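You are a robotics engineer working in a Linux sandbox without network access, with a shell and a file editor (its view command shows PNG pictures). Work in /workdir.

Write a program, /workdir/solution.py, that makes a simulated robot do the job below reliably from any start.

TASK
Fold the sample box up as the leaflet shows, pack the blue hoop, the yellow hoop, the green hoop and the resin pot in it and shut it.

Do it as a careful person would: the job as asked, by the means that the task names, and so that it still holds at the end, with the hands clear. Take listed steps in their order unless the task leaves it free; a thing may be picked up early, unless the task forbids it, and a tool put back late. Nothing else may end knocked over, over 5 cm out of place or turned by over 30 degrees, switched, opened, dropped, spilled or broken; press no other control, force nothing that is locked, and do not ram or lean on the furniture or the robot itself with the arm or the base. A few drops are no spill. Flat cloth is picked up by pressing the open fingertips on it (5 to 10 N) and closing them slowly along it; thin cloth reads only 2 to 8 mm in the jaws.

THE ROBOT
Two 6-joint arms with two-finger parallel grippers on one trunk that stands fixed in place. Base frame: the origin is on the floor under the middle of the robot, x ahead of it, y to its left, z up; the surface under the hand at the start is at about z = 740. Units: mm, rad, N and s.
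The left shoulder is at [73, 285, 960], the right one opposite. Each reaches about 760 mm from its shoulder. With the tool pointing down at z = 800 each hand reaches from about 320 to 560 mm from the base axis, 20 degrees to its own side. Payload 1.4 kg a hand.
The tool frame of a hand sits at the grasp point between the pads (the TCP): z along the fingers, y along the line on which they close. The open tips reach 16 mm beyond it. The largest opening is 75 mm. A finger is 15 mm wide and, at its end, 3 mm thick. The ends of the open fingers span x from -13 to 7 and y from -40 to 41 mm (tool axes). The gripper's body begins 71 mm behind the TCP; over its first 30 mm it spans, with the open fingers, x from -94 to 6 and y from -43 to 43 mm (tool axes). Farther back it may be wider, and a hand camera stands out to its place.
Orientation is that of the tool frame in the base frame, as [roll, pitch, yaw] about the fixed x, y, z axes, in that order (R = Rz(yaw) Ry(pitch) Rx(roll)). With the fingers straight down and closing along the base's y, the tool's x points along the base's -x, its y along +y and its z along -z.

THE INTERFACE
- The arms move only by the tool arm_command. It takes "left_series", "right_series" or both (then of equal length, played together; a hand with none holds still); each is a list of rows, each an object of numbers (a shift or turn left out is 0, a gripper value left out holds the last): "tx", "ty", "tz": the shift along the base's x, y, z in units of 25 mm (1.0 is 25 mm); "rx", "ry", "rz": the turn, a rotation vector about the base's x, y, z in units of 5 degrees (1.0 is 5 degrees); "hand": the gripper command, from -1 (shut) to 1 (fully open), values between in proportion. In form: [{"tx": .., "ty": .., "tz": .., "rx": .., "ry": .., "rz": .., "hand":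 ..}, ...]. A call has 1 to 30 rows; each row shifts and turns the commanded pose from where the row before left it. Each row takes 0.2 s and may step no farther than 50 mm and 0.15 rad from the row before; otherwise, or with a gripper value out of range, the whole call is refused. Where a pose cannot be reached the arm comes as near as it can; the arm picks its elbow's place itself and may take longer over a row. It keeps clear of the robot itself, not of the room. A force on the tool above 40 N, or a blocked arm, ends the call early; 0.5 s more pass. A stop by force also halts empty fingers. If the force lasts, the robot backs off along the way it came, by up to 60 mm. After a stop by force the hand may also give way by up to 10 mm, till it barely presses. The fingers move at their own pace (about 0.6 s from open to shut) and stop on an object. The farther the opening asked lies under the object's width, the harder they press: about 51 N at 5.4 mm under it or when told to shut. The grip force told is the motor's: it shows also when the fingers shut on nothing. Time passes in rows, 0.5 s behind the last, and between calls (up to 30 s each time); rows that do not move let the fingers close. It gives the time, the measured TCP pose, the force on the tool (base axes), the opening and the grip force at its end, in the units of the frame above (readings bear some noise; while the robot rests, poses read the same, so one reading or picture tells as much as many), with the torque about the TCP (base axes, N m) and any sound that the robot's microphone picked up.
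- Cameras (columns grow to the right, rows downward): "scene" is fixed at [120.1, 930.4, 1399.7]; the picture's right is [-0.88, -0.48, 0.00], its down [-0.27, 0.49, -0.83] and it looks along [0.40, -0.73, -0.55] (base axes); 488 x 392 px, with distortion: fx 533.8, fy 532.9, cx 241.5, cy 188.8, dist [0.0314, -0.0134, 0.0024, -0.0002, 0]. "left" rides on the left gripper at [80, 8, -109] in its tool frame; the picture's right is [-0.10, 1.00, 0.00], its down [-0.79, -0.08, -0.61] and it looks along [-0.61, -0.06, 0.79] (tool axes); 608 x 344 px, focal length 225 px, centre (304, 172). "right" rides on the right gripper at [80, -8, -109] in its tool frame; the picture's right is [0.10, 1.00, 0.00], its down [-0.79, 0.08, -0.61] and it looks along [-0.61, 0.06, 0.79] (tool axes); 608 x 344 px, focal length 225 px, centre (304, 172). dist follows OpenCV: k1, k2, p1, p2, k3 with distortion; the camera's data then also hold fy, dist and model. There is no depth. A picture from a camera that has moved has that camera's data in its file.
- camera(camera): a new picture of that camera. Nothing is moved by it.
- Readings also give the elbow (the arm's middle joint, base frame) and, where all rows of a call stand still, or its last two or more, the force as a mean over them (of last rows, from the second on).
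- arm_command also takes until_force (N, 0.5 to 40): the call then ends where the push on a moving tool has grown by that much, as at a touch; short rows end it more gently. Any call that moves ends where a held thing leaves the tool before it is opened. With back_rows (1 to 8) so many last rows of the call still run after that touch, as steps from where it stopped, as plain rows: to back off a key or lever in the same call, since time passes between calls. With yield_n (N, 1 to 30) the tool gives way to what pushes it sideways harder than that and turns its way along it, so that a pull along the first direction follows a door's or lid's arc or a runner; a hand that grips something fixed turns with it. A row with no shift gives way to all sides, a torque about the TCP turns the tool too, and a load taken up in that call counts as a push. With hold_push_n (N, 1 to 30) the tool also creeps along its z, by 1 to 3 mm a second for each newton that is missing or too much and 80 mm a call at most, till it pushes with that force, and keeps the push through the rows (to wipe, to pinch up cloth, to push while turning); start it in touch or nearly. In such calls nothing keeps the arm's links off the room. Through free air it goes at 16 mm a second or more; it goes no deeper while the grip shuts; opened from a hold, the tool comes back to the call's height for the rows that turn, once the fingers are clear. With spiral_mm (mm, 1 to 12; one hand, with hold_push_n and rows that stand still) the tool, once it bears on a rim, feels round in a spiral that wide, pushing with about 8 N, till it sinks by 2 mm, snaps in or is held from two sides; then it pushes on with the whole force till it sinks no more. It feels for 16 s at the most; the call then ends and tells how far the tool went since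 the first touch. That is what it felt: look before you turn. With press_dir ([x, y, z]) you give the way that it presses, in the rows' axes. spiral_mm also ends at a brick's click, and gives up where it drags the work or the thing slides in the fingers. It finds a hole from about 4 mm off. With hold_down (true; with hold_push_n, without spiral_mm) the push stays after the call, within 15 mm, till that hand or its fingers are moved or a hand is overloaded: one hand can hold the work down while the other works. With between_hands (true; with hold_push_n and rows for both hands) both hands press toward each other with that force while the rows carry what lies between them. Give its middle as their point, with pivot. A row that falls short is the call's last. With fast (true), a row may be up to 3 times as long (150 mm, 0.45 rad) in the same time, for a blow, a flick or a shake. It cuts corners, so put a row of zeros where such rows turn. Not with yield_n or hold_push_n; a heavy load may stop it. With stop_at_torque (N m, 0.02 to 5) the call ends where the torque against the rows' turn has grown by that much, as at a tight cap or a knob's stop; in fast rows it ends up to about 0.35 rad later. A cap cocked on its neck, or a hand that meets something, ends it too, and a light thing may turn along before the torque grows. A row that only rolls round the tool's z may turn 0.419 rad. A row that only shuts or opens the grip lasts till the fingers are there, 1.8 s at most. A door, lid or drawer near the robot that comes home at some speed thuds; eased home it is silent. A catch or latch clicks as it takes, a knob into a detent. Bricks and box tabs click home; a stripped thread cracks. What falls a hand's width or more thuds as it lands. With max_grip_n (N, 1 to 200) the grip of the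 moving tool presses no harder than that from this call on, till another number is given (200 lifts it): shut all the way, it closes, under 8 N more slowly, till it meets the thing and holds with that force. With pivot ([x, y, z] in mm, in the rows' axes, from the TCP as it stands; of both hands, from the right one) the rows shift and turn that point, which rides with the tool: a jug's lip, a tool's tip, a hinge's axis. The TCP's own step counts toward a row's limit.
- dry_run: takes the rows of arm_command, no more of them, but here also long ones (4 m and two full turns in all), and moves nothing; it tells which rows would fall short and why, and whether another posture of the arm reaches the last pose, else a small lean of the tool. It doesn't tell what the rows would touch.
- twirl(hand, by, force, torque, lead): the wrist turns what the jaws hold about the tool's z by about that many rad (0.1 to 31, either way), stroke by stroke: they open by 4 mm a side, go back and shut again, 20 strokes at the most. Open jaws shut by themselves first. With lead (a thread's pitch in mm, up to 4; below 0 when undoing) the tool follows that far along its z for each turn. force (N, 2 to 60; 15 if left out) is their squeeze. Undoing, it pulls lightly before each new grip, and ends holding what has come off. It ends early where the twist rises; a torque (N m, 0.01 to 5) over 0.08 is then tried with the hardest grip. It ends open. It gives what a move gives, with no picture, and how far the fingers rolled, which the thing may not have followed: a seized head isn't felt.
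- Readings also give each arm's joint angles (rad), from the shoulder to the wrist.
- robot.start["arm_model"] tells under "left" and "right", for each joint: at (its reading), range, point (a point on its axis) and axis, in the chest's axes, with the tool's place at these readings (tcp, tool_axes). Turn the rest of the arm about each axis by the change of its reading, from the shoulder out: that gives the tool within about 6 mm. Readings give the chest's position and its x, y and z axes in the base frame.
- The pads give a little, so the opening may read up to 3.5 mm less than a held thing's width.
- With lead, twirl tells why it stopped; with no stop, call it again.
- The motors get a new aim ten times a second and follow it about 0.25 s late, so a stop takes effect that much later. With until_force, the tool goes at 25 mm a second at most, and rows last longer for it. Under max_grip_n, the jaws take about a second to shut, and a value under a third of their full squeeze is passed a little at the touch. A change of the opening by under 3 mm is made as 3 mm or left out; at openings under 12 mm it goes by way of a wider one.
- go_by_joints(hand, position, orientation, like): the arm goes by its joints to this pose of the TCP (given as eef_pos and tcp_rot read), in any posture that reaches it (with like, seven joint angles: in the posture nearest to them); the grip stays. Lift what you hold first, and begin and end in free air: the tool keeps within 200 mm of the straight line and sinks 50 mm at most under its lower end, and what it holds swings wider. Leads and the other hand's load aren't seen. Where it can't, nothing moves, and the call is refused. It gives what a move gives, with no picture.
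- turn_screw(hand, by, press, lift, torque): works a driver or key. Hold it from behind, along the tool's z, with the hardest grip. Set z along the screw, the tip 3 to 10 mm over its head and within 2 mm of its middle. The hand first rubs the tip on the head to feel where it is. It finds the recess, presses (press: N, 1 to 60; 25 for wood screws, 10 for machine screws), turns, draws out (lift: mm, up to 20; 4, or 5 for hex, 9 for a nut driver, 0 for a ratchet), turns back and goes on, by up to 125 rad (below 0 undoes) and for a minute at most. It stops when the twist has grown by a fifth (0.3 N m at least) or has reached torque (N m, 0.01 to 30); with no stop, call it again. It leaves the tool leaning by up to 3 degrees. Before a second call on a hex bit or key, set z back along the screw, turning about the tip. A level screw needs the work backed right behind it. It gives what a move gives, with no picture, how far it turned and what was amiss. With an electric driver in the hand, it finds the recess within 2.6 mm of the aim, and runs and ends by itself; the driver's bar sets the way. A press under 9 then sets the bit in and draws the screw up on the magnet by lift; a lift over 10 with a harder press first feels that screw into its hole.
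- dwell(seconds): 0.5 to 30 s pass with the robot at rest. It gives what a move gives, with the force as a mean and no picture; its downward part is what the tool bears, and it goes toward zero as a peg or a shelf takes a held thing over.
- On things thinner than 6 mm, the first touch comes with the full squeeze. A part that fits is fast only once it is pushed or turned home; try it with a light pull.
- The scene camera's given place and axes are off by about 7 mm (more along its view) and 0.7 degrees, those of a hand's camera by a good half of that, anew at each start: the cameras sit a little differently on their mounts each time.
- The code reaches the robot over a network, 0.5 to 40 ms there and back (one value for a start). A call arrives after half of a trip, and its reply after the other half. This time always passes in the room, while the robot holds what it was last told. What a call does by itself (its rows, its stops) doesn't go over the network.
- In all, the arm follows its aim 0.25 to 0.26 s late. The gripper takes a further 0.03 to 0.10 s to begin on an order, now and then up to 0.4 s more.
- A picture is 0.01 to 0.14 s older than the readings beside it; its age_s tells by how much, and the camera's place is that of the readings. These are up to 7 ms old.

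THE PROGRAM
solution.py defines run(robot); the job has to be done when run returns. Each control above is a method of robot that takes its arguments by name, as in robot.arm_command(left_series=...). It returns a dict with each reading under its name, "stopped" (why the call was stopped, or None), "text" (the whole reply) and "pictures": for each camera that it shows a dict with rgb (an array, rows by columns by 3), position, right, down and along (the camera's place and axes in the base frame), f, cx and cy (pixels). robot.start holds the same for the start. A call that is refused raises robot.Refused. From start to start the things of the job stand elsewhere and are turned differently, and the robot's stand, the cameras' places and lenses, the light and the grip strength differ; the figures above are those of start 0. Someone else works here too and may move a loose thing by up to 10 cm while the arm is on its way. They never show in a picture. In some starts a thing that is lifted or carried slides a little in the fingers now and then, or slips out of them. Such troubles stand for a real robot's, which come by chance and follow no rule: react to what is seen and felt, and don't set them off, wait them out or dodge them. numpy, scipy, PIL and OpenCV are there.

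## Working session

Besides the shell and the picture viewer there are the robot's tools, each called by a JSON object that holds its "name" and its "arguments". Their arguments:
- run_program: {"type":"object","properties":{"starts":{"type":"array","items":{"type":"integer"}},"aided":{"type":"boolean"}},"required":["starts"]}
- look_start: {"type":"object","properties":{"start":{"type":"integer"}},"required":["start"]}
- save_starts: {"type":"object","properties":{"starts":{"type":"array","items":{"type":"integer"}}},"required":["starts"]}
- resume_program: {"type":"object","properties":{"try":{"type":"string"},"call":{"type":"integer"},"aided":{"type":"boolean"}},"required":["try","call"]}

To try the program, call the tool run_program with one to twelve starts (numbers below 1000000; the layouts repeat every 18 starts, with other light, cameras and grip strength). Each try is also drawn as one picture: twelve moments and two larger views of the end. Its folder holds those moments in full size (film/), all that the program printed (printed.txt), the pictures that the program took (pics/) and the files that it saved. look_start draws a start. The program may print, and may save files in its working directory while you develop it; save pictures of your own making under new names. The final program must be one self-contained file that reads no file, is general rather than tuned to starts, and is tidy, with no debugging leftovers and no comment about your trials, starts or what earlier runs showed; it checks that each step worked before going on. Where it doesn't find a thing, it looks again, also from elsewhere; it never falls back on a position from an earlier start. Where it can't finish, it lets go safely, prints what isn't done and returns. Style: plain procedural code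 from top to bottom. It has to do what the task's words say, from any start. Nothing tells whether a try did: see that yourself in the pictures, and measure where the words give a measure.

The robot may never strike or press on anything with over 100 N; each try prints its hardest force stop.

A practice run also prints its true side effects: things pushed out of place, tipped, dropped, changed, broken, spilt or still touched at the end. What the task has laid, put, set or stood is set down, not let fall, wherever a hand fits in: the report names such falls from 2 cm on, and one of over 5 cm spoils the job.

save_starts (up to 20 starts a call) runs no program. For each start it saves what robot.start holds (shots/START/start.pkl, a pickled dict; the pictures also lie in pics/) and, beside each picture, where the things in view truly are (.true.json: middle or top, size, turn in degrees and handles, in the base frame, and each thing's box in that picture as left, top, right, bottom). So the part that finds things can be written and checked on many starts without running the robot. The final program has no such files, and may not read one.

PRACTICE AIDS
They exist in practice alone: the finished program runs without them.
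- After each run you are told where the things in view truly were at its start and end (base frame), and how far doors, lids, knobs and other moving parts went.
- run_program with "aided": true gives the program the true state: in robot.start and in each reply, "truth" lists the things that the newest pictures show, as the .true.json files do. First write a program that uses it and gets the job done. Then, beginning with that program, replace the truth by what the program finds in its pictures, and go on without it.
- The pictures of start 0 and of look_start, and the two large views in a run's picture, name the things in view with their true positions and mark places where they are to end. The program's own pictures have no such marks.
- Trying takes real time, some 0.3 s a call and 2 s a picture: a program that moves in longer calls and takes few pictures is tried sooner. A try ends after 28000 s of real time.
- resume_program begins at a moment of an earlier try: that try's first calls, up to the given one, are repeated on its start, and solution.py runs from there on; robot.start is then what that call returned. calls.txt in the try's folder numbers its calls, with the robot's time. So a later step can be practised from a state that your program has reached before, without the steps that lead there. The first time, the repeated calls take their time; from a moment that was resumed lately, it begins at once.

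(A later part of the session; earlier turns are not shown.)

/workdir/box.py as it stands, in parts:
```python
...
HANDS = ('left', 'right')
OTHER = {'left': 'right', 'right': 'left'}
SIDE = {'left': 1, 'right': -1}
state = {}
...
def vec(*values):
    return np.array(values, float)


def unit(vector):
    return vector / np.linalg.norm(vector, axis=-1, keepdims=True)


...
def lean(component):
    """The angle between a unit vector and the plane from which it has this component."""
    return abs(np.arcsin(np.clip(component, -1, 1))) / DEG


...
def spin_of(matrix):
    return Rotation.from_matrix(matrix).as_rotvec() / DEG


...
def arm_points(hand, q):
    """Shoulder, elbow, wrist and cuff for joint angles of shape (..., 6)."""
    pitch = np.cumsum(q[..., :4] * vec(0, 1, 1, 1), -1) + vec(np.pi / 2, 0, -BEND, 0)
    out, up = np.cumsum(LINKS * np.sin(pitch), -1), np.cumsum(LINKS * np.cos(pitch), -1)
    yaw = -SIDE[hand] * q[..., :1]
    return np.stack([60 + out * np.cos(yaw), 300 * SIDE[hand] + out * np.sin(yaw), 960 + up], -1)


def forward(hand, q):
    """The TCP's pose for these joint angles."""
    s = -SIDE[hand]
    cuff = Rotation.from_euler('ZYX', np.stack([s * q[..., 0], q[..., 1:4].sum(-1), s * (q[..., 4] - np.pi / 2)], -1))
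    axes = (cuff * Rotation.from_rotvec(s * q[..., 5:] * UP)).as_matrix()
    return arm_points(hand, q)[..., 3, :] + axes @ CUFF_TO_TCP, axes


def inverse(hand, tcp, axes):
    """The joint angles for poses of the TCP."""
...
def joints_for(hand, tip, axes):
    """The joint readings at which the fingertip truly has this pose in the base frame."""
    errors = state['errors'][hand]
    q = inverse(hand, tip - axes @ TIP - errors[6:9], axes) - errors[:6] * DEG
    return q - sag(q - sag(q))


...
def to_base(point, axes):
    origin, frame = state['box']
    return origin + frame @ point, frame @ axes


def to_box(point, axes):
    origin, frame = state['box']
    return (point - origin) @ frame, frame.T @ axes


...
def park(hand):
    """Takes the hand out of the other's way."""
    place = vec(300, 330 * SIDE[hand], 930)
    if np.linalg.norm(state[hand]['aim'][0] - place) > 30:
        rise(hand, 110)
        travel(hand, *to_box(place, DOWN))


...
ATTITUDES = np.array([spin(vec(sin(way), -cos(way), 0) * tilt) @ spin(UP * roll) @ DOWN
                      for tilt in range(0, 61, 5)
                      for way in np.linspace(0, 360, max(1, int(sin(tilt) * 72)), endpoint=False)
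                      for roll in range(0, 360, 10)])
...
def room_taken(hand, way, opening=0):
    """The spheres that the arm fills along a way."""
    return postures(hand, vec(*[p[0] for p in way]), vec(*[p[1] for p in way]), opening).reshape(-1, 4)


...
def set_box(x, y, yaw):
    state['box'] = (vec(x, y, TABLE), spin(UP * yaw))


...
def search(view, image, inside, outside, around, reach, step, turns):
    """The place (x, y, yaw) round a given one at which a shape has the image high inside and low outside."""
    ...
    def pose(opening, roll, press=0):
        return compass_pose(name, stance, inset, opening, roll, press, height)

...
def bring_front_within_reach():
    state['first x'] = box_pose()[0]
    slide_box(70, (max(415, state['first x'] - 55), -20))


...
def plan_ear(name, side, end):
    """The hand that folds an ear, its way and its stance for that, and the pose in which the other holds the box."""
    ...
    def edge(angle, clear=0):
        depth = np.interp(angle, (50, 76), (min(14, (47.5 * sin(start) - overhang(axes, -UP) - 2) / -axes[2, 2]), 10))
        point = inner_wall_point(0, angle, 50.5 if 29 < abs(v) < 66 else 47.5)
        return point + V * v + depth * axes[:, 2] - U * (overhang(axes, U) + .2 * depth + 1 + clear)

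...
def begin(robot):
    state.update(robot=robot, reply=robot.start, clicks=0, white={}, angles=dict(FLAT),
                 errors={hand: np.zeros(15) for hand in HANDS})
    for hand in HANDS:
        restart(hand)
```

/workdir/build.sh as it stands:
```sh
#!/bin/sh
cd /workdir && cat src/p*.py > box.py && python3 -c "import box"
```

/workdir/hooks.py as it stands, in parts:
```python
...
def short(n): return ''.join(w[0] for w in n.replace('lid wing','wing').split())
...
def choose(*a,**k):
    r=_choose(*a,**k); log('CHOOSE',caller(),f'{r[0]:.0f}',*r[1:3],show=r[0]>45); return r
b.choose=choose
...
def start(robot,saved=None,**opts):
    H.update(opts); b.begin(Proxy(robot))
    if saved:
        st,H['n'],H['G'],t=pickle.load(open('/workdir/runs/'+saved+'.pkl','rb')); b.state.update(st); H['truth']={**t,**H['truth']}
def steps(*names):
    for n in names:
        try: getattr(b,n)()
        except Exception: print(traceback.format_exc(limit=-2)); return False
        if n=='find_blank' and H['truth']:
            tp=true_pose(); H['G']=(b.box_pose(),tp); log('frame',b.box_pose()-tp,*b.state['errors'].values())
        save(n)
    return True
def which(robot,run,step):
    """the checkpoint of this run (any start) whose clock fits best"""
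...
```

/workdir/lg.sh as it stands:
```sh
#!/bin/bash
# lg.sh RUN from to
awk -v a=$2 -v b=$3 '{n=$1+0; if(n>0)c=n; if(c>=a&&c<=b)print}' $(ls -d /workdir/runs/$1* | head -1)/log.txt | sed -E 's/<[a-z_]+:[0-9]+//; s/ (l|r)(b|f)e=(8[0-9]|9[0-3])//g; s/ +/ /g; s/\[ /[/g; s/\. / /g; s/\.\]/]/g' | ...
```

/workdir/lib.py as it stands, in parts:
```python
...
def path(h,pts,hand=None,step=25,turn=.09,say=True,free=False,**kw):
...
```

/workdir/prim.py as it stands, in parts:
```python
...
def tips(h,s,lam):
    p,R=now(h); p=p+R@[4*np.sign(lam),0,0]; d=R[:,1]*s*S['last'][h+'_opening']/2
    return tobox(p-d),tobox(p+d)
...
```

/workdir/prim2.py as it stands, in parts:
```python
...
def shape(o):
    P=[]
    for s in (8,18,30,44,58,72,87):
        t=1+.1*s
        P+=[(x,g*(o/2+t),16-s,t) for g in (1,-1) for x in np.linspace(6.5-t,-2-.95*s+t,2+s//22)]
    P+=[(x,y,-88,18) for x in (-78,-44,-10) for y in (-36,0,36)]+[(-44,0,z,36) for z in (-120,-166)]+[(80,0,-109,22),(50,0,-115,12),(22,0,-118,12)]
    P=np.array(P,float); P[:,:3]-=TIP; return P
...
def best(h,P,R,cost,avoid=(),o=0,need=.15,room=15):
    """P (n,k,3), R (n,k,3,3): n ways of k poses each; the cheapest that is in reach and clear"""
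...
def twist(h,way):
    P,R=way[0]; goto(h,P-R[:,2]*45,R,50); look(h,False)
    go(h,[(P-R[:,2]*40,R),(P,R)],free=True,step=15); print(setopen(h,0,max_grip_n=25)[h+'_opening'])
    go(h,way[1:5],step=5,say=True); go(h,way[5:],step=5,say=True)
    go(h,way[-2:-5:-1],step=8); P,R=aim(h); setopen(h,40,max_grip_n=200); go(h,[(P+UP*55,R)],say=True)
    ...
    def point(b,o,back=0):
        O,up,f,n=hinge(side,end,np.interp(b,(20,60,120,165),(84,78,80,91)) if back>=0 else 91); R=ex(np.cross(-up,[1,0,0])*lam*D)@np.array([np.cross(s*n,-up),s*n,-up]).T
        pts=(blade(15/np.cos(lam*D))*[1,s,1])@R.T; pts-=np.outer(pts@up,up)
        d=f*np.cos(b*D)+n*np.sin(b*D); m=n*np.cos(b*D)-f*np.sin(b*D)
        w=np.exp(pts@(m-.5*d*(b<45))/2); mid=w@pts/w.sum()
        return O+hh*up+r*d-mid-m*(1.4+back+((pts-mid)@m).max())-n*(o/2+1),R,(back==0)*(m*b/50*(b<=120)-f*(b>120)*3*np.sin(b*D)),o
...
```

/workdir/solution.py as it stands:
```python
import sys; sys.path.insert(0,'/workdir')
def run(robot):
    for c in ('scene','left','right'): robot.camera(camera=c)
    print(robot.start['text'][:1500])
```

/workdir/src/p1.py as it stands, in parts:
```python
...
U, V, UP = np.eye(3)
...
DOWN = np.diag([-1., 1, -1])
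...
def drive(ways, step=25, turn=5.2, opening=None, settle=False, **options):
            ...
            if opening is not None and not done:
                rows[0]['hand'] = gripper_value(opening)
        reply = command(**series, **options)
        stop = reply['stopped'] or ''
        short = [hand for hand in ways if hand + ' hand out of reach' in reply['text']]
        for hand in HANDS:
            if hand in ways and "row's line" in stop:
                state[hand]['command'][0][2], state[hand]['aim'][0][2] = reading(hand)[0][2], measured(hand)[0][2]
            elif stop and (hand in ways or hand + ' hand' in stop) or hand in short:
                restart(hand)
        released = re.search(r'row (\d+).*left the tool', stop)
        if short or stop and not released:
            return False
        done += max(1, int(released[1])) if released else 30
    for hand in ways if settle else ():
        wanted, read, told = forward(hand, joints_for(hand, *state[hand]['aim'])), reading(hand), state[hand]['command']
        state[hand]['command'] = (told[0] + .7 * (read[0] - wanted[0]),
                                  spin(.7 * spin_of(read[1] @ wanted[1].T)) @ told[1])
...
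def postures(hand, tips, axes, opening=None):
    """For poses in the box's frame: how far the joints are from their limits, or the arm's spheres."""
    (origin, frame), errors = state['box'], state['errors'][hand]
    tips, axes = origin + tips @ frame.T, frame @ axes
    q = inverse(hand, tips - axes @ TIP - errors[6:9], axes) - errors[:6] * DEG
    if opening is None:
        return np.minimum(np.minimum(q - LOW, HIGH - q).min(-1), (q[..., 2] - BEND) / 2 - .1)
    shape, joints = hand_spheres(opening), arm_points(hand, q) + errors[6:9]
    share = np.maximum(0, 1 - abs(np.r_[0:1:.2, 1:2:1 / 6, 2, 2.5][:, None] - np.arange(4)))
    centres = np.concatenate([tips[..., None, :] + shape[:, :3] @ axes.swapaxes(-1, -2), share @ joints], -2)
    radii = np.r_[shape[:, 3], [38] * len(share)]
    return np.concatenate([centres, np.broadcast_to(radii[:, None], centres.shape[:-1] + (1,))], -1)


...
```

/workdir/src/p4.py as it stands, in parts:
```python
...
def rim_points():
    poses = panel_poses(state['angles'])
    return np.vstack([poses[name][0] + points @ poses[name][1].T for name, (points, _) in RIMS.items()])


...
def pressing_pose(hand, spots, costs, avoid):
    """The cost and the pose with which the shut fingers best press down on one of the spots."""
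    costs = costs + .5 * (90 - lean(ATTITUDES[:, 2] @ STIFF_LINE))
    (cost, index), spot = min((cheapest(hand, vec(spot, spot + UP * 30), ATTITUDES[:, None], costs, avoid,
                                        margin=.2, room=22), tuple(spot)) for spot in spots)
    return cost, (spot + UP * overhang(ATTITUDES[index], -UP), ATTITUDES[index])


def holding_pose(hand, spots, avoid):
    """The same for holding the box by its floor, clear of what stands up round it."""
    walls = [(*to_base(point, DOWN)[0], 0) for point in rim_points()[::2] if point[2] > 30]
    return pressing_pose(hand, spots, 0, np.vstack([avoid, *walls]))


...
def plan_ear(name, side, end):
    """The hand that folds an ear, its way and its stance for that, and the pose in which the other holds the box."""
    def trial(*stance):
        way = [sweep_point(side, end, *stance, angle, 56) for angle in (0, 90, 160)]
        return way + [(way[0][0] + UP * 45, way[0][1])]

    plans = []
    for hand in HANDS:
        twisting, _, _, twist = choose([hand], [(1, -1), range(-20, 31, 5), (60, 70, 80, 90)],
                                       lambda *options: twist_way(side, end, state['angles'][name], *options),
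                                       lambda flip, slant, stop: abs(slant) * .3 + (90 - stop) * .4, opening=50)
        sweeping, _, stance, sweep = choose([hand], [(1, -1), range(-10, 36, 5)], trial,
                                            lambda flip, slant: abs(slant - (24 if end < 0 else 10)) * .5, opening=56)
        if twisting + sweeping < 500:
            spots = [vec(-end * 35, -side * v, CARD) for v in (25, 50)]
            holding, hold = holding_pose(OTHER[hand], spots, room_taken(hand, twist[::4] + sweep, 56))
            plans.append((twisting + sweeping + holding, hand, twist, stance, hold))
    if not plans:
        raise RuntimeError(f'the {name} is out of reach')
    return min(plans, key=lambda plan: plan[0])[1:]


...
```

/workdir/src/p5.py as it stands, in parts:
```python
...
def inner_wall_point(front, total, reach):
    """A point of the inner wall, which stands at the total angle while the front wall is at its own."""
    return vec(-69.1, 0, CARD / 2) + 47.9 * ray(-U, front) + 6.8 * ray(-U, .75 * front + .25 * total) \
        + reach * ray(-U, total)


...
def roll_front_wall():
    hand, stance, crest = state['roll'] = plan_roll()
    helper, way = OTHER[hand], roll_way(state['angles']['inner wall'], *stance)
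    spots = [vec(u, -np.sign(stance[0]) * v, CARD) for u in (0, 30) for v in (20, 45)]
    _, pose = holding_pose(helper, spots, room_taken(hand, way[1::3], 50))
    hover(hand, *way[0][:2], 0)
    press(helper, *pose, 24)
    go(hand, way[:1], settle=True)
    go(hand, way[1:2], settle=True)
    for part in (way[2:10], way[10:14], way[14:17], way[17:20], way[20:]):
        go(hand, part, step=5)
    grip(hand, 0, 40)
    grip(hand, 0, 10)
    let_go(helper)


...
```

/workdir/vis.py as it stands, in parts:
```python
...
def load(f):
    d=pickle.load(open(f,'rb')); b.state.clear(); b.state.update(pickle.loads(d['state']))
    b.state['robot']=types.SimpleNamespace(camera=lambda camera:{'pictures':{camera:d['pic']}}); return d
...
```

View /workdir/v/a.png

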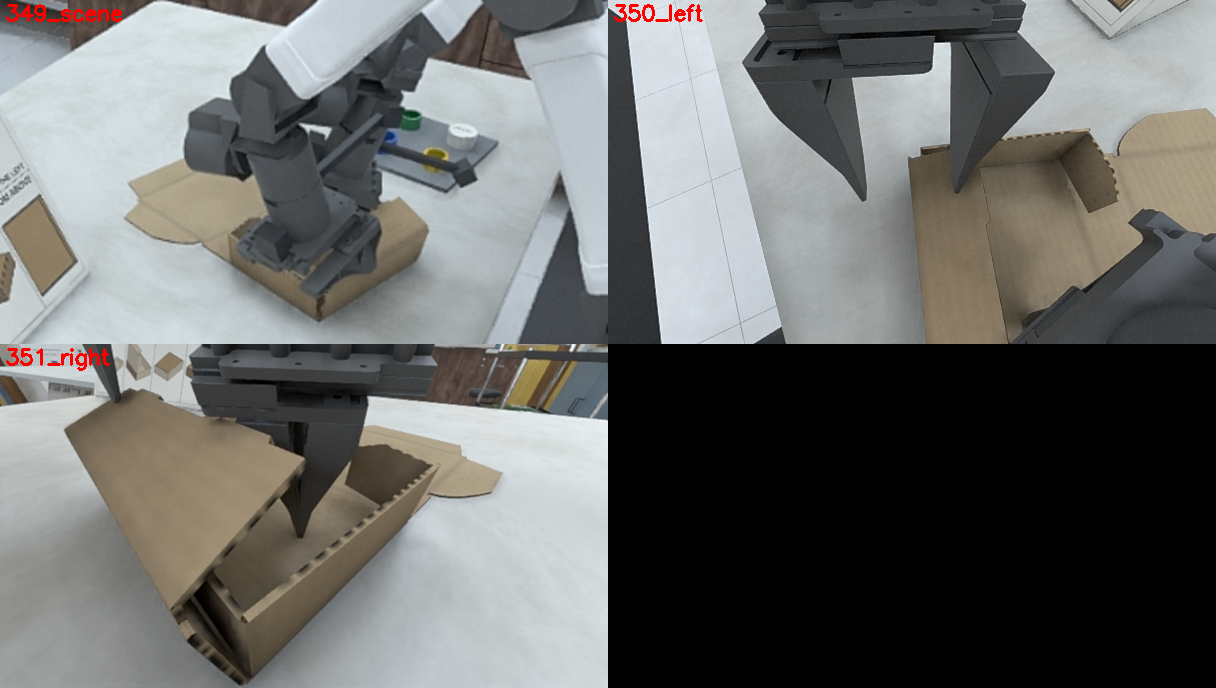

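```bash
cd /workdir; cat > o1.py <<'E'
import pickle,numpy as np,box as b
from scipy.spatial.distance import cdist
np.set_printoptions(precision=1,suppress=True,linewidth=200)
st=pickle.load(open('runs/067_start0/bring_front_within_reach.pkl','rb'))[0]; b.state.update(st)
print(st['errors'])
def nominal(hand,pose,o):
    q=b.joints_for(hand,*b.to_base(*pose[:2])); tcp,ax=b.forward(hand,q)
    e=b.state['errors'][hand]; b.state['errors'][hand]=np.zeros(15)
    s=b.room_taken(hand,[b.to_box(tcp+ax@b.TIP,ax)],o); b.state['errors'][hand]=e; return s
def gap(A,B):
    D=cdist(A[:,:3],B[:,:3])-A[:,3:]-B[:,3]; i,j=np.unravel_index(D.argmin(),D.shape); return round(D.min()),i-len(A),j-len(B)
for name,s,e in (('left back ear',1,1),('right front ear',-1,-1)):
    hand,tw,stance,hold=b.plan_ear(name,s,e); o=b.OTHER[hand]
    for p in tw[4:]+[(tw[-4][0]+b.UP*40,tw[-4][1])]:
        print(name,gap(b.room_taken(hand,[p],3),b.room_taken(o,[hold])),gap(nominal(hand,p,3),nominal(o,hold,0)))
E
python o1.py
```

```text
{'left': array([-0.4,  0.7,  0.5, -3. , -0.8, -0.8, -0.1,  2.5,  5.2, -0.2, -0.3, -0.3, -0.7, -2. ,  6.1]), 'right': array([-0.6,  1.1,  0.1, -3.2, -0.9, -0.7,  0.1, -2.5,  3.9,  0.2, -0.6,  0.2,  4.3, -0.9,  2.4])}
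left back ear (67, np.int64(-27), np.int64(-16)) (66, np.int64(-27), np.int64(-16))
left back ear (57, np.int64(-27), np.int64(-16)) (56, np.int64(-27), np.int64(-16))
left back ear (54, np.int64(-27), np.int64(-16)) (52, np.int64(-27), np.int64(-16))
left back ear (47, np.int64(-27), np.int64(-21)) (48, np.int64(-27), np.int64(-21))
left back ear (36, np.int64(-27), np.int64(-21)) (37, np.int64(-27), np.int64(-21))
left back ear (82, np.int64(-27), np.int64(-16)) (79, np.int64(-27), np.int64(-16))
right front ear (69, np.int64(-2), np.int64(-7)) (66, np.int64(-2), np.int64(-7))
right front ear (53, np.int64(-2), np.int64(-7)) (50, np.int64(-2), np.int64(-7))
right front ear (34, np.int64(-27), np.int64(-16)) (34, np.int64(-27), np.int64(-16))
right front ear (21, np.int64(-27), np.int64(-16)) (21, np.int64(-27), np.int64(-16))
right front ear (24, np.int64(-2), np.int64(-5)) (21, np.int64(-2), np.int64(-5))
right front ear (47, np.int64(-2), np.int64(-7)) (43, np.int64(-2), np.int64(-7))
```

```bash
cd /workdir; cat runs/029*/solution.py | head -40; head -c 1200 runs/029*/printed.txt; grep -h "other arm" runs/*/printed.txt | head -5 | cut -c1-250
```

```text
import sys; sys.path.insert(0,'/workdir')
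from prim2 import *
import re
def probe(robot,h,p,R,d,n=28,show=False):
    P,Q=pose(h); p=np.array(p,float)-R@TIP
    rows=[dict(zip(['tx','ty','tz','rx','ry','rz'],map(float,np.r_[(p-P)/25,rv(R@Q.T)/D/5])))]+[dict(zip(['tx','ty','tz'],map(float,np.array(d)/25)))]*n
    r=robot.dry_run(**{h+'_series':rows}); t=r['text']
    if show: print(r.keys(),t[:500])
    m=re.search(r'row (\d+): ([a-z \']+)',t)
    if not m: return None,t[:40]
    return p+R@TIP+np.array(d)*(int(m[1])-1.5),m[2][-12:]
def run(robot):
    init(robot); setbox([0,0],0); S['B'][0][2]=0
    move('right',np.array([250,-380,980]),tool(0,0),say=False); move('left',np.array([380,150,850]),tool(0,0),say=False)
    first=True
    for yaw,tilt,roll in ((0,0,0),(0,20,0),(0,40,0),(0,0,90),(0,30,90),(-40,30,0)):
        for y,z in ((0,745),(0,780),(0,830),(120,745),(120,800),(250,745),(250,800)):
            R=tool(yaw,tilt,roll); p,why=probe(robot,'left',(340,y,z),R,(-8,0,0),show=first); first=False
            if p is None: print('-',end=' '); continue
            X=spheres('left',p,R); X=X[(X[:,3]>9)&(X[:,2]<1000)]; k=np.argmin(X[:,0]-X[:,3])
            print(f'{p[0]:.0f}{why[-4:]}',X[k].round().astype(int),end=' ')
        print()
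    move('left',np.array([380,50,800]),tool(0,10),say=False); move('right',np.array([380,-230,800]),tool(0,10),say=False)
    for yaw,tilt,roll,x in ((0,10,0,380),(0,10,0,300),(0,10,0,460),(90,25,90,380),(45,30,45,380),(45,30,0,380),(0,10,60,380),(0,10,-60,380)):
        R=tool(yaw,tilt,roll); p,why=probe(robot,'right',(x,-200,790),R,(0,8,0))
        print(yaw,tilt,roll,p,why,None if p is None else round(gap(spheres('right',p,R),body('left'))))
TEXT 1 right joints allow a turn about the tool's z of: [2.618, -1.745]
TEXT 2 left joints allow a turn about the tool's z of: [2.443, -1.745]
dict_keys(['stopped', 'text', 'left hand would fall short', 'truth', 'pictures']) left hand would fall short: row 24, 25, 26, 27, 28, 29 (row 24: the arm would meet the robot's body; short by 10.0 mm and 0.0 rad; no clear posture reaches the last pose from here)
160body [ 69 282 960  38] 160body [ 69 282 960  38] 160body [ 69 282 960  38] 160body [ 73 284 960  38] 160body [ 73 284 960  38] 192body [ 79 295 960  38] 208body [ 79 295 960  38] 
296body [ 72 284 960  38] 192body [ 67 281 960  38] 176body [ 66 281 960  38] 296body [ 75 287 960  38] 184body [ 70 283 960  38] 296body [ 79 296 960  38] 232body [ 79 294 960  38] 
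320body [ 70 283 960  38] 328body [ 71 283 960  38] 192body [ 63 280 960  38] 320body [ 74 286 960  38] 328body [ 74 286 960  38] 320body [ 79 295 960  38] 328body [ 79 295 960  38] 
224body [ 69 282 960  38] 224body [ 69 282 960  38] 200body [ 67 281 960  38] 224body [ 72 284 960  38] 216body [ 71 284 960  38] 224body [ 77 290 960  38] 216body [ 77 289 960  38] 
256body [ 66 281 960  38] 256body [ 66 281 960  38] 248body [ 0 10 0 [380. -92. 790.] he other arm 32
0 10 0 [300. -60. 790.] he other arm 4
0 10 0 [460. -60. 790.] he other arm 2
90 25 90 [380.   4. 790.] he other arm -17
45 30 45 [380. -12. 790.] he other arm -2
```

```bash
cd /workdir; cat > solution.py <<'E'
import sys; sys.path.insert(0,'/workdir')
import box as b,numpy as np,re,pickle
def row(p0,R0,p,R): return dict(zip(['tx','ty','tz','rx','ry','rz'],map(float,np.r_[(p-p0)/25,b.spin_of(R@R0.T)/5])))
def run(robot):
    b.begin(robot); b.set_box(400,0,0); b.park('left'); b.park('right'); rng=np.random.default_rng(1); out=[]
    A=b.ATTITUDES[b.lean(b.ATTITUDES[:,2,2])>50]
    def ok(h,p,R): q=b.inverse(h,p,R); return (q>b.LOW+.1).all() and (q<b.HIGH-.1).all() and q[2]>b.BEND+.3
    n=0
    while n<500:
        g=b.HANDS[rng.integers(2)]; h=b.OTHER[g]; s=b.SIDE[h]
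        pg=b.vec(rng.uniform(330,470),rng.uniform(-60,60),rng.uniform(770,830)); Rg=A[rng.integers(len(A))]; Rh=A[rng.integers(len(A))]
        end=pg+rng.uniform((-90,-40,-30),(90,40,60)); d=b.unit(b.vec(rng.uniform(-.3,.3),s,0)); p0=end+d*280
        if not ok(g,pg,Rg) or not all(ok(h,end+d*k,Rh) for k in (0,70,140,210,280)): continue
        n+=1
        rh=[row(*b.state[h]['command'],p0,Rh)]+[row(0,Rh,-d*10,Rh)]*28; rg=[row(*b.state[g]['command'],pg,Rg)]+[{}]*28
        t=robot.dry_run(**{h+'_series':rh,g+'_series':rg})['text']
        if n<3: print(t[:400])
        m=re.search(h+r' hand would fall short[^(]*\(row (\d+): the arm would meet the other arm; short by ([\d.]+)',t)
        if m and int(m[1])>1: out.append({g:(pg,Rg),h:(p0-d*(10*(int(m[1])-1)-float(m[2])),Rh),'short':float(m[2]),'mover':h})
    print(len(out)); pickle.dump(out,open('edge.pkl','wb'))
E
```

```text
(no output)
```

{"name": "run_program", "arguments": {"starts": [0], "aided": true}}

```text
start 0: the program ran to its end; ended at 13 s after 502 calls; force stops 0; side effects: none; picture: runs/071_start0/film.png
truly, at the start (base frame, mm): sample box middle [375.0, 17.0, 741.0], turned -80.0 degrees; blue hoop middle [428.0, -212.0, 758.0], turned 169.0 degrees; sample box inside top [377.0, 17.0, 743.0], turned -80.0 degrees; yellow hoop middle [350.0, -197.0, 758.0], turned 169.0 degrees; green hoop middle [413.0, -295.0, 758.0], turned 169.0 degrees; resin pot middle [334.0, -280.0, 759.0], turned 169.0 degrees; sample box front wall middle [283.0, 1.0, 741.0], turned to -0.0 degrees (shut 90.0, open 0.0); sample box wall top middle [256.0, -3.0, 741.0], turned to -0.0 degrees (shut 90.0, open 0.0); sample box inner wall middle [230.0, -8.0, 741.0], turned to -0.0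 degrees (shut 90.0, open 0.0); sample box left front ear middle [263.0, 110.0, 741.0], turned to -0.0 degrees (shut 90.0, open 0.0); sample box right front ear middle [300.0, -108.0, 741.0], turned to -0.0 degrees (shut 90.0, open 0.0); sample board middle [381.0, -246.0, 744.0], turned 169.0 degrees; sample box left side middle [357.0, 126.0, 741.0], turned to 0.0 degrees (shut 90.0, open 0.0); sample box right side middle [394.0, -92.0, 741.0], turned to 0.0 degrees (shut 90.0, open 0.0); sample box back wall middle [467.0, 33.0, 741.0], turned to -0.0 degrees (shut 90.0, open 0.0); sample box left back ear middle [448.0, 141.0, 741.0], turned to 0.0 degrees (shut 90.0, open 0.0)
truly, at the end (base frame, mm): sample box middle [375.0, 17.0, 741.0], turned -80.0 degrees; blue hoop middle [428.0, -212.0, 758.0], turned 169.0 degrees; sample box inside top [377.0, 17.0, 743.0], turned -80.0 degrees; yellow hoop middle [350.0, -197.0, 758.0], turned 169.0 degrees; green hoop middle [413.0, -295.0, 758.0], turned 169.0 degrees; resin pot middle [334.0, -280.0, 759.0], turned 169.0 degrees; sample board middle [381.0, -246.0, 744.0], turned 169.0 degrees; sample box left side middle [357.0, 126.0, 741.0], turned to 0.0 degrees (shut 90.0, open 0.0); sample box left front ear middle [263.0, 110.0, 741.0], turned to -0.0 degrees (shut 90.0, open 0.0); sample box right front ear middle [300.0, -108.0, 741.0], turned to -0.0 degrees (shut 90.0, open 0.0); sample box left back ear middle [448.0, 141.0, 741.0], turned to 0.0 degrees (shut 90.0, open 0.0); sample box right side middle [394.0, -92.0, 741.0], turned to 0.0 degrees (shut 90.0, open 0.0); sample box left lid wing middle [540.0, 146.0, 741.0], turned to 0.0 degrees (shut 90.0, open 0.0); sample box right back ear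 middle [485.0, -76.0, 741.0], turned to 0.0 degrees (shut 90.0, open 0.0); sample box front wall middle [283.0, 1.0, 741.0], turned to -0.0 degrees (shut 90.0, open 0.0); sample box wall top middle [256.0, -3.0, 741.0], turned to -0.0 degrees (shut 90.0, open 0.0)
truly, parts that move: sample box front wall turns from 90 (shut) to 0 (open) degrees: -0 at the start, -0 to -0 on the way, -0 at the end; sample box wall top turns from 90 (shut) to 0 (open) degrees: -0 at the start, -0 to -0 on the way, -0 at the end; sample box inner wall turns from 90 (shut) to 0 (open) degrees: -0 at the start, -0 to -0 on the way, -0 at the end; sample box left front ear turns from 90 (shut) to 0 (open) degrees: -0 at the start, -0 to -0 on the way, -0 at the end; sample box right front ear turns from 90 (shut) to 0 (open) degrees: -0 at the start, -0 to -0 on the way, -0 at the end; sample box left side turns from 90 (shut) to 0 (open) degrees: 0 at the start, 0 to 0 on the way, 0 at the end; sample box right side turns from 90 (shut) to 0 (open) degrees: 0 at the start, 0 to 0 on the way, 0 at the end; sample box back wall turns from 90 (shut) to 0 (open) degrees: -0 at the start, -0 to -0 on the way, -0 at the end
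right hand would fall short: row 20, 21, 22, 23, 24, 25, 26, 27, 28, 29 (row 20: the arm would meet the other arm; short by 11.0 mm and 0.0 rad; another posture of the arm reaches the last pose)
every row is in reach
384
```

```bash
cd /workdir; cat > o2.py <<'E'
import pickle,numpy as np,box as b
from scipy.spatial.distance import cdist
from scipy.optimize import least_squares
np.set_printoptions(precision=1,suppress=True,linewidth=200)
D=pickle.load(open('runs/071_start0/edge.pkl','rb')); b.state['errors']={h:np.zeros(15) for h in b.HANDS}; b.set_box(0,0,0)
print(np.percentile([d['short'] for d in D],[0,10,50,90,100]))
G=[]
for d in D:
    S=[b.room_taken(h,[b.to_box(d[h][0]+d[h][1]@b.TIP,d[h][1])],75) for h in b.HANDS]
    M=cdist(S[0][:,:3],S[1][:,:3])-S[0][:,3:]-S[1][:,3]; i,j=np.unravel_index(M.argmin(),M.shape); G.append((M.min(),i-len(S[0]),j-len(S[0])))
G=np.array(G); print(np.percentile(G[:,0],[0,5,25,50,75,95,100]))
print(G[np.argsort(-G[:,0])[:25]].T)
# capsule fit: points along chain
def chain(h,p,R):
    J=b.arm_points(h,b.inverse(h,p,R)); return J,p,R
C=[[chain(h,*d[h]) for h in b.HANDS] for d in D]
J=np.array([[c[0] for c in x] for x in C]); P=np.array([[c[1] for c in x] for x in C]); R=np.array([[c[2] for c in x] for x in C])
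pickle.dump((J,P,R),open('edge_chain.pkl','wb'))
def gaps(x):
    # spheres in tool frame (n,4) + radii of the links
    T=x[3:].reshape(-1,4); t=np.linspace(0,1,9)[:,None]
    pts=[J[:,:,1,None]*(1-t)+J[:,:,2,None]*t, J[:,:,2,None]*(1-t[::2])+J[:,:,3,None]*t[::2], P[:,:,None]+T[:,:3]@R.swapaxes(-1,-2)]
    rad=np.r_[[x[0]]*9,[x[1]]*5,T[:,3]]; X=np.concatenate(pts,2)
    M=np.linalg.norm(X[:,0,:,None]-X[:,1,None],axis=-1)-rad[:,None]-rad
    return M.reshape(len(M),-1).min(1)
x0=np.r_[45,45,0, -44,0,-166,45, -44,0,-120,45, -44,0,-80,45, -20,0,-40,35, 0,0,0,25, 80,0,-109,25, 40,0,-115,20]
r=least_squares(lambda x:np.r_[gaps(x),(x-x0)*.02],x0,loss='soft_l1',f_scale=3); g=gaps(r.x); print(r.x[:3],r.x[3:].reshape(-1,4),np.percentile(g,[0,5,25,50,75,95,100]),sep='\n')
E
python o2.py
```

```text
[ 4.  4.  8. 12. 13.]
[-35.7 -25.7 -16.3   0.1  23.1  56.8  78.9]
[[ 78.9  76.6  75.1  74.   71.   70.3  70.   67.9  66.7  63.1  60.7  60.2  58.8  58.5  58.4  58.4  58.   57.5  57.3  57.   55.8  55.8  55.8  55.5  55.3]
 [-17.  -25.  -17.  -17.  -27.  -25.  -25.  -21.  -40.  -52.  -27.  -17.  -27.  -43.  -16.  -17.  -27.  -21.  -24.  -51.  -17.  -26.  -17.  -16.  -17. ]
 [-33.  -38.  -25.  -33.   -1.  -25.  -25.  -37.   -1.  -27.  -43.  -16.  -19.  -27.   -1.   -1.  -17.  -16.  -33.  -27.  -27.  -33.  -16.   -1.  -19. ]]
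[ 3.4 68.7  0. ]
[[ -45.3    1.1 -166.    47.5]
 [ -48.4    0.8 -126.    36.5]
 [ -53.2  -18.3  -87.6   32.7]
 [  -6.8    1.5  -32.2   22.5]
 [   3.9  -13.8   48.9   19.3]
 [ 107.4  -22.7  -93.6   -5.6]
 [  29.     8.7 -115.2  -13. ]]
[-42.7 -18.3  -6.9   0.1   7.5  35.9  76.1]
```

```bash
cd /workdir; cat > o3.py <<'E'
import pickle,numpy as np,box as b
np.set_printoptions(precision=0,suppress=True,linewidth=200)
J,P,R=pickle.load(open('edge_chain.pkl','rb'))
T={'tcp':(0,0,0),'tip':(0,0,16),'body':(-44,0,-80),'b2':(-44,0,-120),'cam':(80,0,-109),'z60':(0,0,-60),'z120':(0,0,-120)}
K={'elbow':J[:,:,1],'wrist':J[:,:,2],'cuff':J[:,:,3],**{k:P+R@np.array(v,float) for k,v in T.items()}}
def seg(a,b_,n=25): t=np.linspace(0,1,n)[:,None]; return a[:,:,None]*(1-t)+b_[:,:,None]*t
S={k:v[:,:,None] for k,v in K.items()}
S.update(fore=seg(K['elbow'],K['wrist']),link=seg(K['wrist'],K['cuff']),hand=seg(K['cuff'],K['tcp']),axis=seg(K['cuff'],P+R@np.array((-44.,0,0))),wt=seg(K['wrist'],K['tcp']))
names=list(S)
for i,a in enumerate(names):
    for c in names[i:]:
        d=np.minimum(*[np.linalg.norm(S[a][:,k,:,None]-S[c][:,1-k,None],axis=-1).reshape(len(J),-1).min(1) for k in (0,1)]); d.sort()
        if d[30]-d[2]<16: print(a,c,d[[0,2,5,10,20,30,50,100,150,200]])
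E
python o3.py
```

```text
cuff cuff [121. 123. 124. 126. 129. 130. 132. 137. 141. 146.]
cuff body [101. 102. 103. 107. 113. 117. 121. 129. 135. 144.]
cuff b2 [103. 110. 112. 115. 117. 119. 122. 128. 132. 138.]
cuff z120 [ 85.  88.  90.  93.  98. 103. 109. 122. 135. 145.]
cuff axis [ 99. 100. 101. 106. 111. 115. 119. 125. 130. 133.]
cuff wt [ 84.  93.  95.  99. 103. 107. 112. 121. 128. 134.]
body link [101. 102. 103. 107. 113. 117. 121. 129. 135. 144.]
b2 b2 [ 88.  93.  97.  99. 104. 106. 113. 124. 131. 139.]
b2 link [103. 110. 112. 114. 117. 119. 122. 128. 132. 137.]
b2 axis [ 62.  72.  73.  80.  83.  87.  94. 107. 119. 128.]
z120 link [ 85.  88.  90.  93.  98. 103. 109. 122. 134. 145.]
link hand [ 96. 100. 103. 109. 113. 115. 120. 126. 131. 135.]
link axis [ 99. 100. 101. 104. 110. 113. 118. 124. 129. 132.]
link wt [ 84.  93.  95.  98. 102. 106. 111. 121. 127. 133.]
```

```bash
cd /workdir; cat > o3.py <<'E'
import pickle,numpy as np,box as b
from scipy.optimize import least_squares
from scipy.spatial.transform import Rotation as Ro
np.set_printoptions(precision=0,suppress=True,linewidth=200)
J,P,R=pickle.load(open('edge_chain.pkl','rb'))
Q=np.stack([b.inverse(h,P[:,k],R[:,k]) for k,h in enumerate(b.HANDS)],1); s=np.array([-1,1])
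def fr(*a): return Ro.from_euler('ZYX',np.stack(a,-1).reshape(-1,3)).as_matrix().reshape(len(J),2,3,3)
z=0*Q[...,0]
F3=fr(s*Q[...,0],Q[...,1]+Q[...,2],z); F4=fr(s*Q[...,0],Q[...,1:4].sum(-1),z); F5=fr(s*Q[...,0],Q[...,1:4].sum(-1),s*(Q[...,4]-np.pi/2))
frames=[(J[:,:,2],F3)]*3+[(J[:,:,2],F4)]*2+[(J[:,:,3],F5)]*2+[(J[:,:,3],R)]*2
def gaps(x,full=False):
    T=x.reshape(-1,4); X=np.stack([o+F@t[:3] for (o,F),t in zip(frames,T)],2)
    M=np.linalg.norm(X[:,0,:,None]-X[:,1,None],axis=-1)-T[:,3:]-T[:,3]; M=M.reshape(len(M),-1)
    return (M.min(1),M.argmin(1)) if full else M.min(1)
rng=np.random.default_rng(0); best=(1e9,)
for it in range(25):
    x0=np.array([(-60,0,-180,45),(-60,0,-100,45),(-40,0,-30,45),(0,0,0,55),(0,0,60,55),(0,0,0,60),(0,0,40,55),(0,0,80,40),(30,0,120,20)],float).ravel()+rng.normal(0,1,36)*np.tile([20,20,20,5],9)
    r=least_squares(lambda x:np.r_[gaps(x),(x-x0)*.01],x0,loss='soft_l1',f_scale=2,max_nfev=60)
    if r.cost<best[0]: best=(r.cost,r.x)
g,k=gaps(best[1],True); print(best[0],best[1].reshape(-1,4),np.percentile(g,[0,2,5,25,50,75,95,98,100]),np.bincount(k,minlength=81).reshape(9,9),sep='\n')
d=np.linalg.norm(J[:,0,3]-J[:,1,3],axis=1); print(np.percentile(d,[0,5,25,50,75,90,95,98,100]))
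E
python o3.py
```

```text
3542.2455861145586
[[  22.   22. -181.   40.]
 [  -1.  -45. -151.   -5.]
 [  13.   -2.  -36.   35.]
 [  -8.   -1.    1.   50.]
 [ -72.   -2.   56.   32.]
 [   4.    2.   14.   33.]
 [ -74.   -2.   11.   29.]
 [ -42.  -29.   96.   21.]
 [ 123.    2.   45.   17.]]
[-22. -11.  -8.  -3.   0.   3.  20.  44.  71.]
[[ 0  0  0  0  0  0  0  0  0]
 [ 0  0  0  0  0  0  0  0  0]
 [ 0  0  0  1  0  0  0  0  0]
 [ 1  0  0  1 17  1 10  0  3]
 [ 1  0  3 17 23  8 32  4  9]
 [ 0  0  0  0  7  0  8  3 13]
 [ 0  0  2 18 41 18 29 12 16]
 [ 0  0  0  0  7  4 20  9 10]
 [ 0  0  0  2  6 10 13  2  3]]
[121. 129. 136. 146. 161. 201. 220. 244. 256.]
```

```bash
cd /workdir; python - <<'E'
p=open('src/p1.py').read()
p=p.replace("""    centres = np.concatenate([tips[..., None, :] + shape[:, :3] @ axes.swapaxes(-1, -2), share @ joints], -2)
    radii = np.r_[shape[:, 3], [38] * len(share)]
""","""    wrist, cuff = joints[..., 2:3, :], joints[..., 3:, :]
    across_arm = np.cross(UP, joints[..., :1, :] - vec(60, 300 * SIDE[hand], 960) - errors[6:9])
    motor = cuff + unit(np.cross(cuff - wrist, across_arm)) * vec([38], [74])
    centres = np.concatenate([tips[..., None, :] + shape[:, :3] @ axes.swapaxes(-1, -2), share @ joints, motor], -2)
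    radii = np.r_[shape[:, 3], [38] * (len(share) - 2), 48, 42, 34, 34]
""")
open('src/p1.py','w').write(p)
E
./build.sh; sed -i '/^# capsule/,$d' o2.py; python o2.py; python o1.py
```

```text
[ 4.  4.  8. 12. 13.]
[-35.7 -25.7 -17.   -8.7  -1.1   9.   19.5]
[[ 19.5  18.4  18.3  18.1  17.6  17.3  17.1  14.3  13.1  12.7  10.8  10.8  10.3  10.3  10.2  10.    9.8   9.7   9.2   9.    8.9   8.8   8.2   8.    7.9]
 [ -1.   -1.   -1.  -30.   -1.   -1.   -1.  -30.  -27.   -2.   -1.   -4.  -29.   -1.   -1.   -1.   -1.   -1.   -1.   -1.  -18.   -1.  -34.  -30.  -29. ]
 [-35.  -35.   -8.   -1.  -29.  -27.  -30.   -1.   -1.  -30.  -27.   -1.  -18.   -1.   -4.  -27.  -37.  -28.   -1.  -18.   -1.  -36.   -1.   -1.   -1. ]]
{'left': array([-0.4,  0.7,  0.5, -3. , -0.8, -0.8, -0.1,  2.5,  5.2, -0.2, -0.3, -0.3, -0.7, -2. ,  6.1]), 'right': array([-0.6,  1.1,  0.1, -3.2, -0.9, -0.7,  0.1, -2.5,  3.9,  0.2, -0.6,  0.2,  4.3, -0.9,  2.4])}
left back ear (58, np.int64(-6), np.int64(-1)) (57, np.int64(-6), np.int64(-1))
left back ear (57, np.int64(-6), np.int64(-1)) (55, np.int64(-6), np.int64(-1))
left back ear (52, np.int64(-3), np.int64(-1)) (51, np.int64(-26), np.int64(-1))
left back ear (44, np.int64(-29), np.int64(-1)) (37, np.int64(-29), np.int64(-1))
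left back ear (31, np.int64(-29), np.int64(-1)) (23, np.int64(-29), np.int64(-1))
left back ear (50, np.int64(-23), np.int64(-1)) (40, np.int64(-23), np.int64(-1))
right front ear (68, np.int64(-1), np.int64(-7)) (67, np.int64(-4), np.int64(-8))
right front ear (52, np.int64(-29), np.int64(-18)) (50, np.int64(-4), np.int64(-8))
right front ear (33, np.int64(-29), np.int64(-18)) (32, np.int64(-29), np.int64(-18))
right front ear (26, np.int64(-4), np.int64(-7)) (23, np.int64(-4), np.int64(-7))
right front ear (21, np.int64(-4), np.int64(-7)) (17, np.int64(-4), np.int64(-7))
right front ear (24, np.int64(-1), np.int64(-7)) (24, np.int64(-1), np.int64(-7))
```

```bash
cd /workdir; grep -h "row's line" -r runs/06*/*.txt runs/05*/printed.txt | head -2 | cut -c1-400; python - <<'E'
p=open('src/p1.py').read()
p=p.replace("""            elif stop and (hand in ways or hand + ' hand' in stop) or hand in short:
""","""            elif stop and "row's line" not in stop or hand in short:
""")
open('src/p1.py','w').write(p)
p=open('src/p4.py').read()
p=p.replace("margin=.2, room=22","margin=.2, room=30")
p=p.replace("""def holding_pose(hand, spots, avoid):
    \"\"\"The same for holding the box by its floor, clear of what stands up round it.\"\"\"
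    walls = [(*to_base(point, DOWN)[0], 0) for point in rim_points()[::2] if point[2] > 30]
""","""def holding_pose(hand, spots, avoid, swept=()):
    \"\"\"The same for holding the box by its floor, clear of its walls and of the points through which they swing.\"\"\"
    walls = [(*to_base(point, DOWN)[0], -15) for point in (*rim_points()[::2], *swept) if point[2] > 30]
""")
p=p.replace("room_taken(hand, twist[::4] + sweep, 56))","room_taken(hand, twist[::2] + sweep + raised, 56))")
p=p.replace("""            spots = [vec(-end * 35,""","""            raised = [(twist[-4][0] + UP * 55, twist[-4][1])]
            spots = [vec(-end * 35,""")
open('src/p4.py','w').write(p)
p=open('src/p5.py').read()
p=p.replace("""for u in (0, 30) for v in (20, 45)]
    _, pose = holding_pose(helper, spots, room_taken(hand, way[1::3], 50))""","""for u in (20, 40) for v in (20, 45)]
    swept = [inner_wall_point(90, total, 52) + V * v for total in range(120, 211, 15) for v in range(-84, 85, 12)]
    _, pose = holding_pose(helper, spots, room_taken(hand, way[1::3], 50), swept)""")
open('src/p5.py','w').write(p)
h=open('hooks.py').read()
h=h.replace("""            txt=[""","""                elif 'box' in b.state and abs(b.state[h]['push']).max()>0: out+=[h[0],(r[h+'_wrist_force']@b.state['box'][1]).round(0)]
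            txt=[""")
h=h.replace("show=r[0]>45","show=False")
open('hooks.py','w').write(h)
E
./build.sh; cat > solution.py <<'E'
import sys; sys.path.insert(0,'/workdir')
from hooks import *
def run(robot):
    start(robot,saved=which(robot,'068','lift_inner_wall'),cheat=True)
    steps('roll_front_wall','lock_front_wall')
E
```

```text
(no output)
```

{"name": "resume_program", "arguments": {"try": "068_start0", "call": 291, "aided": true}}

```text
start 0: the program ran to its end; ended at 622 s after 24 calls; force stops 1, the hardest at 49 N; side effects: sample box roll is still touched; sample box inner is still touched; sample box right side is still touched; picture: runs/072_start0/film.png
truly, at the start (base frame, mm): sample box middle [375.0, 17.0, 741.0], turned -80.0 degrees; blue hoop middle [428.0, -212.0, 758.0], turned 169.0 degrees; sample box inside top [377.0, 17.0, 743.0], turned -80.0 degrees; yellow hoop middle [350.0, -197.0, 758.0], turned 169.0 degrees; green hoop middle [413.0, -295.0, 758.0], turned 169.0 degrees; resin pot middle [334.0, -280.0, 759.0], turned 169.0 degrees; sample box front wall middle [283.0, 1.0, 741.0], turned to -0.0 degrees (shut 90.0, open 0.0); sample box wall top middle [256.0, -3.0, 741.0], turned to -0.0 degrees (shut 90.0, open 0.0); sample box inner wall middle [230.0, -8.0, 741.0], turned to -0.0 degrees (shut 90.0, open 0.0); sample box left front ear middle [263.0, 110.0, 741.0], turned to -0.0 degrees (shut 90.0, open 0.0); sample box right front ear middle [300.0, -108.0, 741.0], turned to -0.0 degrees (shut 90.0, open 0.0); sample board middle [381.0, -246.0, 744.0], turned 169.0 degrees; sample box left side middle [357.0, 126.0, 741.0], turned to 0.0 degrees (shut 90.0, open 0.0); sample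 box right side middle [394.0, -92.0, 741.0], turned to 0.0 degrees (shut 90.0, open 0.0); sample box back wall middle [467.0, 33.0, 741.0], turned to -0.0 degrees (shut 90.0, open 0.0); sample box left back ear middle [448.0, 141.0, 741.0], turned to 0.0 degrees (shut 90.0, open 0.0)
truly, at the end (base frame, mm): sample box middle [388.0, 63.0, 741.0], turned -118.0 degrees; blue hoop middle [428.0, -216.0, 758.0], turned 171.0 degrees; sample box inside top [390.0, 62.0, 743.0], turned -118.0 degrees; yellow hoop middle [349.0, -202.0, 758.0], turned 171.0 degrees; green hoop middle [414.0, -298.0, 758.0], turned 171.0 degrees; resin pot middle [335.0, -285.0, 759.0], turned 171.0 degrees; sample box right side middle [347.0, -16.0, 766.0], turned to 85.2 degrees (shut 90.0, open 0.0); sample box left front ear middle [358.0, 146.0, 768.0], turned to 89.2 degrees (shut 90.0, open 0.0); sample box right front ear middle [302.0, 41.0, 768.0], turned to 89.2 degrees (shut 90.0, open 0.0); sample box wall top middle [326.0, 96.0, 793.0], turned to 4.9 degrees (shut 90.0, open 0.0); sample box inner wall middle [344.0, 86.0, 784.0], turned to 119.1 degrees (shut 90.0, open 0.0); sample box front wall middle [326.0, 96.0, 766.0], turned to 87.4 degrees (shut 90.0, open 0.0); sample box left side middle [430.0, 141.0, 766.0], turned to 85.2 degrees (shut 90.0, open 0.0); sample box right back ear middle [418.0, -23.0, 768.0], turned to 88.6 degrees (shut 90.0, open 0.0); sample box left back ear middle [478.0, 85.0, 768.0], turned to 84.1 degrees (shut 90.0, open 0.0); sample box back wall middle [471.0, 19.0, 742.0], turned to 0.0 degrees (shut 90.0, open 0.0)
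truly, parts that move: sample box front wall turns from 90 (shut) to 0 (open) degrees: -0 at the start, -0.1 to 92.2 on the way, 87.4 at the end; sample box wall top turns from 90 (shut) to 0 (open) degrees: -0 at the start, -0 to 14.5 on the way, 4.9 at the end; sample box inner wall turns from 90 (shut) to 0 (open) degrees: -0 at the start, -0 to 128.7 on the way, 119.1 at the end; sample box left front ear turns from 90 (shut) to 0 (open) degrees: -0 at the start, -17.3 to 169 on the way, 89.2 at the end; sample box right front ear turns from 90 (shut) to 0 (open) degrees: -0 at the start, -24.7 to 170.1 on the way, 89.2 at the end; sample box left side turns from 90 (shut) to 0 (open) degrees: 0 at the start, 0 to 144.7 on the way, 85.2 at the end; sample box right side turns from 90 (shut) to 0 (open) degrees: 0 at the start, 0 to 145.6 on the way, 85.2 at the end; sample box back wall turns from 90 (shut) to 0 (open) degrees: -0 at the start, -0 to 0.1 on the way, 0 at the end
resume (np.float64(7.180246471042607), '068_start0/lift_inner_wall')
! 303 605s roll_front_wall:1194<run:5 stopped in row 5 (left hand): the force on the tool passed its limit at 49 N (the readings
SAVED roll_front_wall call 306 02:17 610s [414.3  68.6 -19.4] fw=90 iw=126 lbe=84 lfe=90 ls=85 rbe=89 rfe=90 rs=85 wt=9
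SAVED lock_front_wall call 315 02:17 622s [414.3  68.6 -19.4] fw=87 iw=119 lbe=84 lfe=89 ls=85 rbe=89 rfe=89 rs=85 wt=5
```

```bash
cd /workdir; ./lg.sh 072 292 330
```

```text
292 584s travel:294 L 12 [-184.3 55.3 75 ] e [-3.6 -2.6 -0.1] F [1 2 -0] o0.0 g37 | iw=29 ls=81 rs=83 
293 585s travel:294 R 5 [40 -20 75] e [-0.7 -3 -0.5] F [-1 -3 -0] o0.0 g39 | iw=29 ls=81 rs=83 
294 587s touch:319 R 5 [40 -20 11.8] e [0.6 -2.3 -0.4] F [0 -0 0] o0.0 g39 | iw=29 ls=81 rs=83 
295 589s touch:320 R 5 [40 -20 -2.2] e [1.7 0.4 4.1] F [-1 -1 2] o0.0 g39 | iw=29 ls=81 rs=83 
296 590s press:1025 R 7 [40 -20 2] e [-1.3 -6.1 -11.3] F [0 -0 30] o0.0 g39 | iw=29 ls=81 rs=83 
297 592s roll_front_wall:1191 L 2 [-184.3 55.3 28 ] e [-5.4 -4.2 -1.2] F [1 1 0] o0.0 g37 r [-1 -1 30] | iw=29 ls=81 rs=83 
298 592s roll_front_wall:1192 L 1 [-178.6 50.2 15.1] e [2 2.7 -1.4] F [-1 1 0] o0.0 g38 r [-1 -2 30] | iw=29 ls=81 rs=83 
299 596s roll_front_wall:1194 L 16 [-137.3 51.6 44 ] e [0.9 1.9 0.8] F [-4 -0 -0] o0.0 g38 r [-0 -1 29] | fw=9 iw=62 ls=81 rs=83 wt=11 
300 598s roll_front_wall:1194 L 10 [-112.5 55 71.8] e [2.8 0.6 1.2] F [-3 -1 1] o55.2 g0 r [-1 -1 29] | fw=60 iw=61 ls=81 rs=83 wt=8 
301 602s roll_front_wall:1194 L 14 [-56.8 55 61.6] e [-6.2 1.7 0.5] F [-3 -0 2] o55.2 g0 r [-1 -2 30] | fw=92 iw=72 lfe=102 ls=80 rfe=106 rs=82 wt=12 
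302 604s roll_front_wall:1194 L 6 [-55.6 55 37.6] e [-2.2 -0.4 12.6] F [-6 13 28] o44.0 g0 r [-1 -2 30] | fw=92 iw=84 lfe=102 ls=81 rfe=108 rs=82 wt=14 
303 605s roll_front_wall:1194 L 5 [-64.3 55 19.9] e [6.1 -2.5 30.1] F [-2 5 11] o31.6 g0 r [-0 -1 15] | fw=91 iw=95 lfe=99 ls=83 rfe=102 rs=84 wt=10 stopped in row 5 (left hand): the force on the tool
304 607s grip:206 L 1 [-58.2 52.5 50 ] e [-7.3 -0.2 -1.1] F [-3 4 9] o13.2 g31 | fw=90 iw=125 ls=85 rs=85 wt=9 
305 608s grip:206 L 1 [-58.2 52.5 50 ] e [-7.3 -0.6 -0.9] F [-1 5 8] o13.4 g12 | fw=90 iw=124 ls=85 rs=85 wt=10 
306 610s let_go:327 R 6 [42.3 -21 75 ] e [-2.1 -5.5 -10.8] F [-0 0 -1] o0.0 g40 | fw=90 iw=126 ls=85 rs=85 wt=9 
SAVED roll_front_wall call 306 02:17 610s [414.3 68.6 -19.4] fw=90 iw=126 ls=85 rs=85 wt=9
307 614s travel:294 R 17 [-62.8 -70 75 ] e [-4 -10.1 -9.4] F [2 2 -1] o0.0 g39 | fw=90 iw=128 ls=86 rs=86 wt=7 
308 615s touch:319 R 1 [-62.8 -70 61 ] e [0.4 1.9 -3.3] F [-1 -2 0] o0.0 g40 | fw=90 iw=128 ls=86 rs=86 wt=7 
309 616s touch:320 R 5 [-62.8 -70 47 ] e [1.6 3.1 8.5] F [-1 -1 0] o0.0 g39 | fw=90 iw=128 ls=86 rs=86 wt=7 
310 618s press:1025 R 5 [-62.8 -70 55.5] e [12.2 -7.6 -18.3] F [1 0 2] o0.0 g40 | fw=90 iw=128 ls=86 rs=86 wt=7 
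311 619s lock_front_wall:1205 R 3 [-62.8 -70 55.5] e [15 -11.6 -25.9] F [2 0 2] o0.0 g39 | fw=90 iw=129 ls=86 rs=86 wt=8 
312 620s grip:206 L 1 [-58.2 52.5 50 ] e [-8.2 -2.5 -1.2] F [1 1 -1] o22.6 g0 r [0 -2 3] | fw=89 iw=123 ls=86 rs=86 wt=6 
313 620s lock_front_wall:1209 R 1 [-62.8 -70 55.5] e [14.5 -12.2 -28.8] F [-0 -1 3] o0.0 g39 | fw=89 iw=124 ls=86 rs=86 wt=7 
314 621s lock_front_wall:1209 R 1 [-62.8 -70 55.5] e [14.4 -14.4 -30.8] F [-1 -2 2] o0.0 g39 | fw=87 iw=120 ls=85 rs=85 wt=5 
315 622s lock_front_wall:1209 R 1 [-62.8 -70 55.5] e [15.3 -15 -33.3] F [-1 -1 3] o0.0 g40 | fw=87 iw=119 ls=85 rs=85 wt=5 
SAVED lock_front_wall call 315 02:17 622s [414.3 68.6 -19.4] fw=87 iw=119 ls=85 rs=85 wt=5
```

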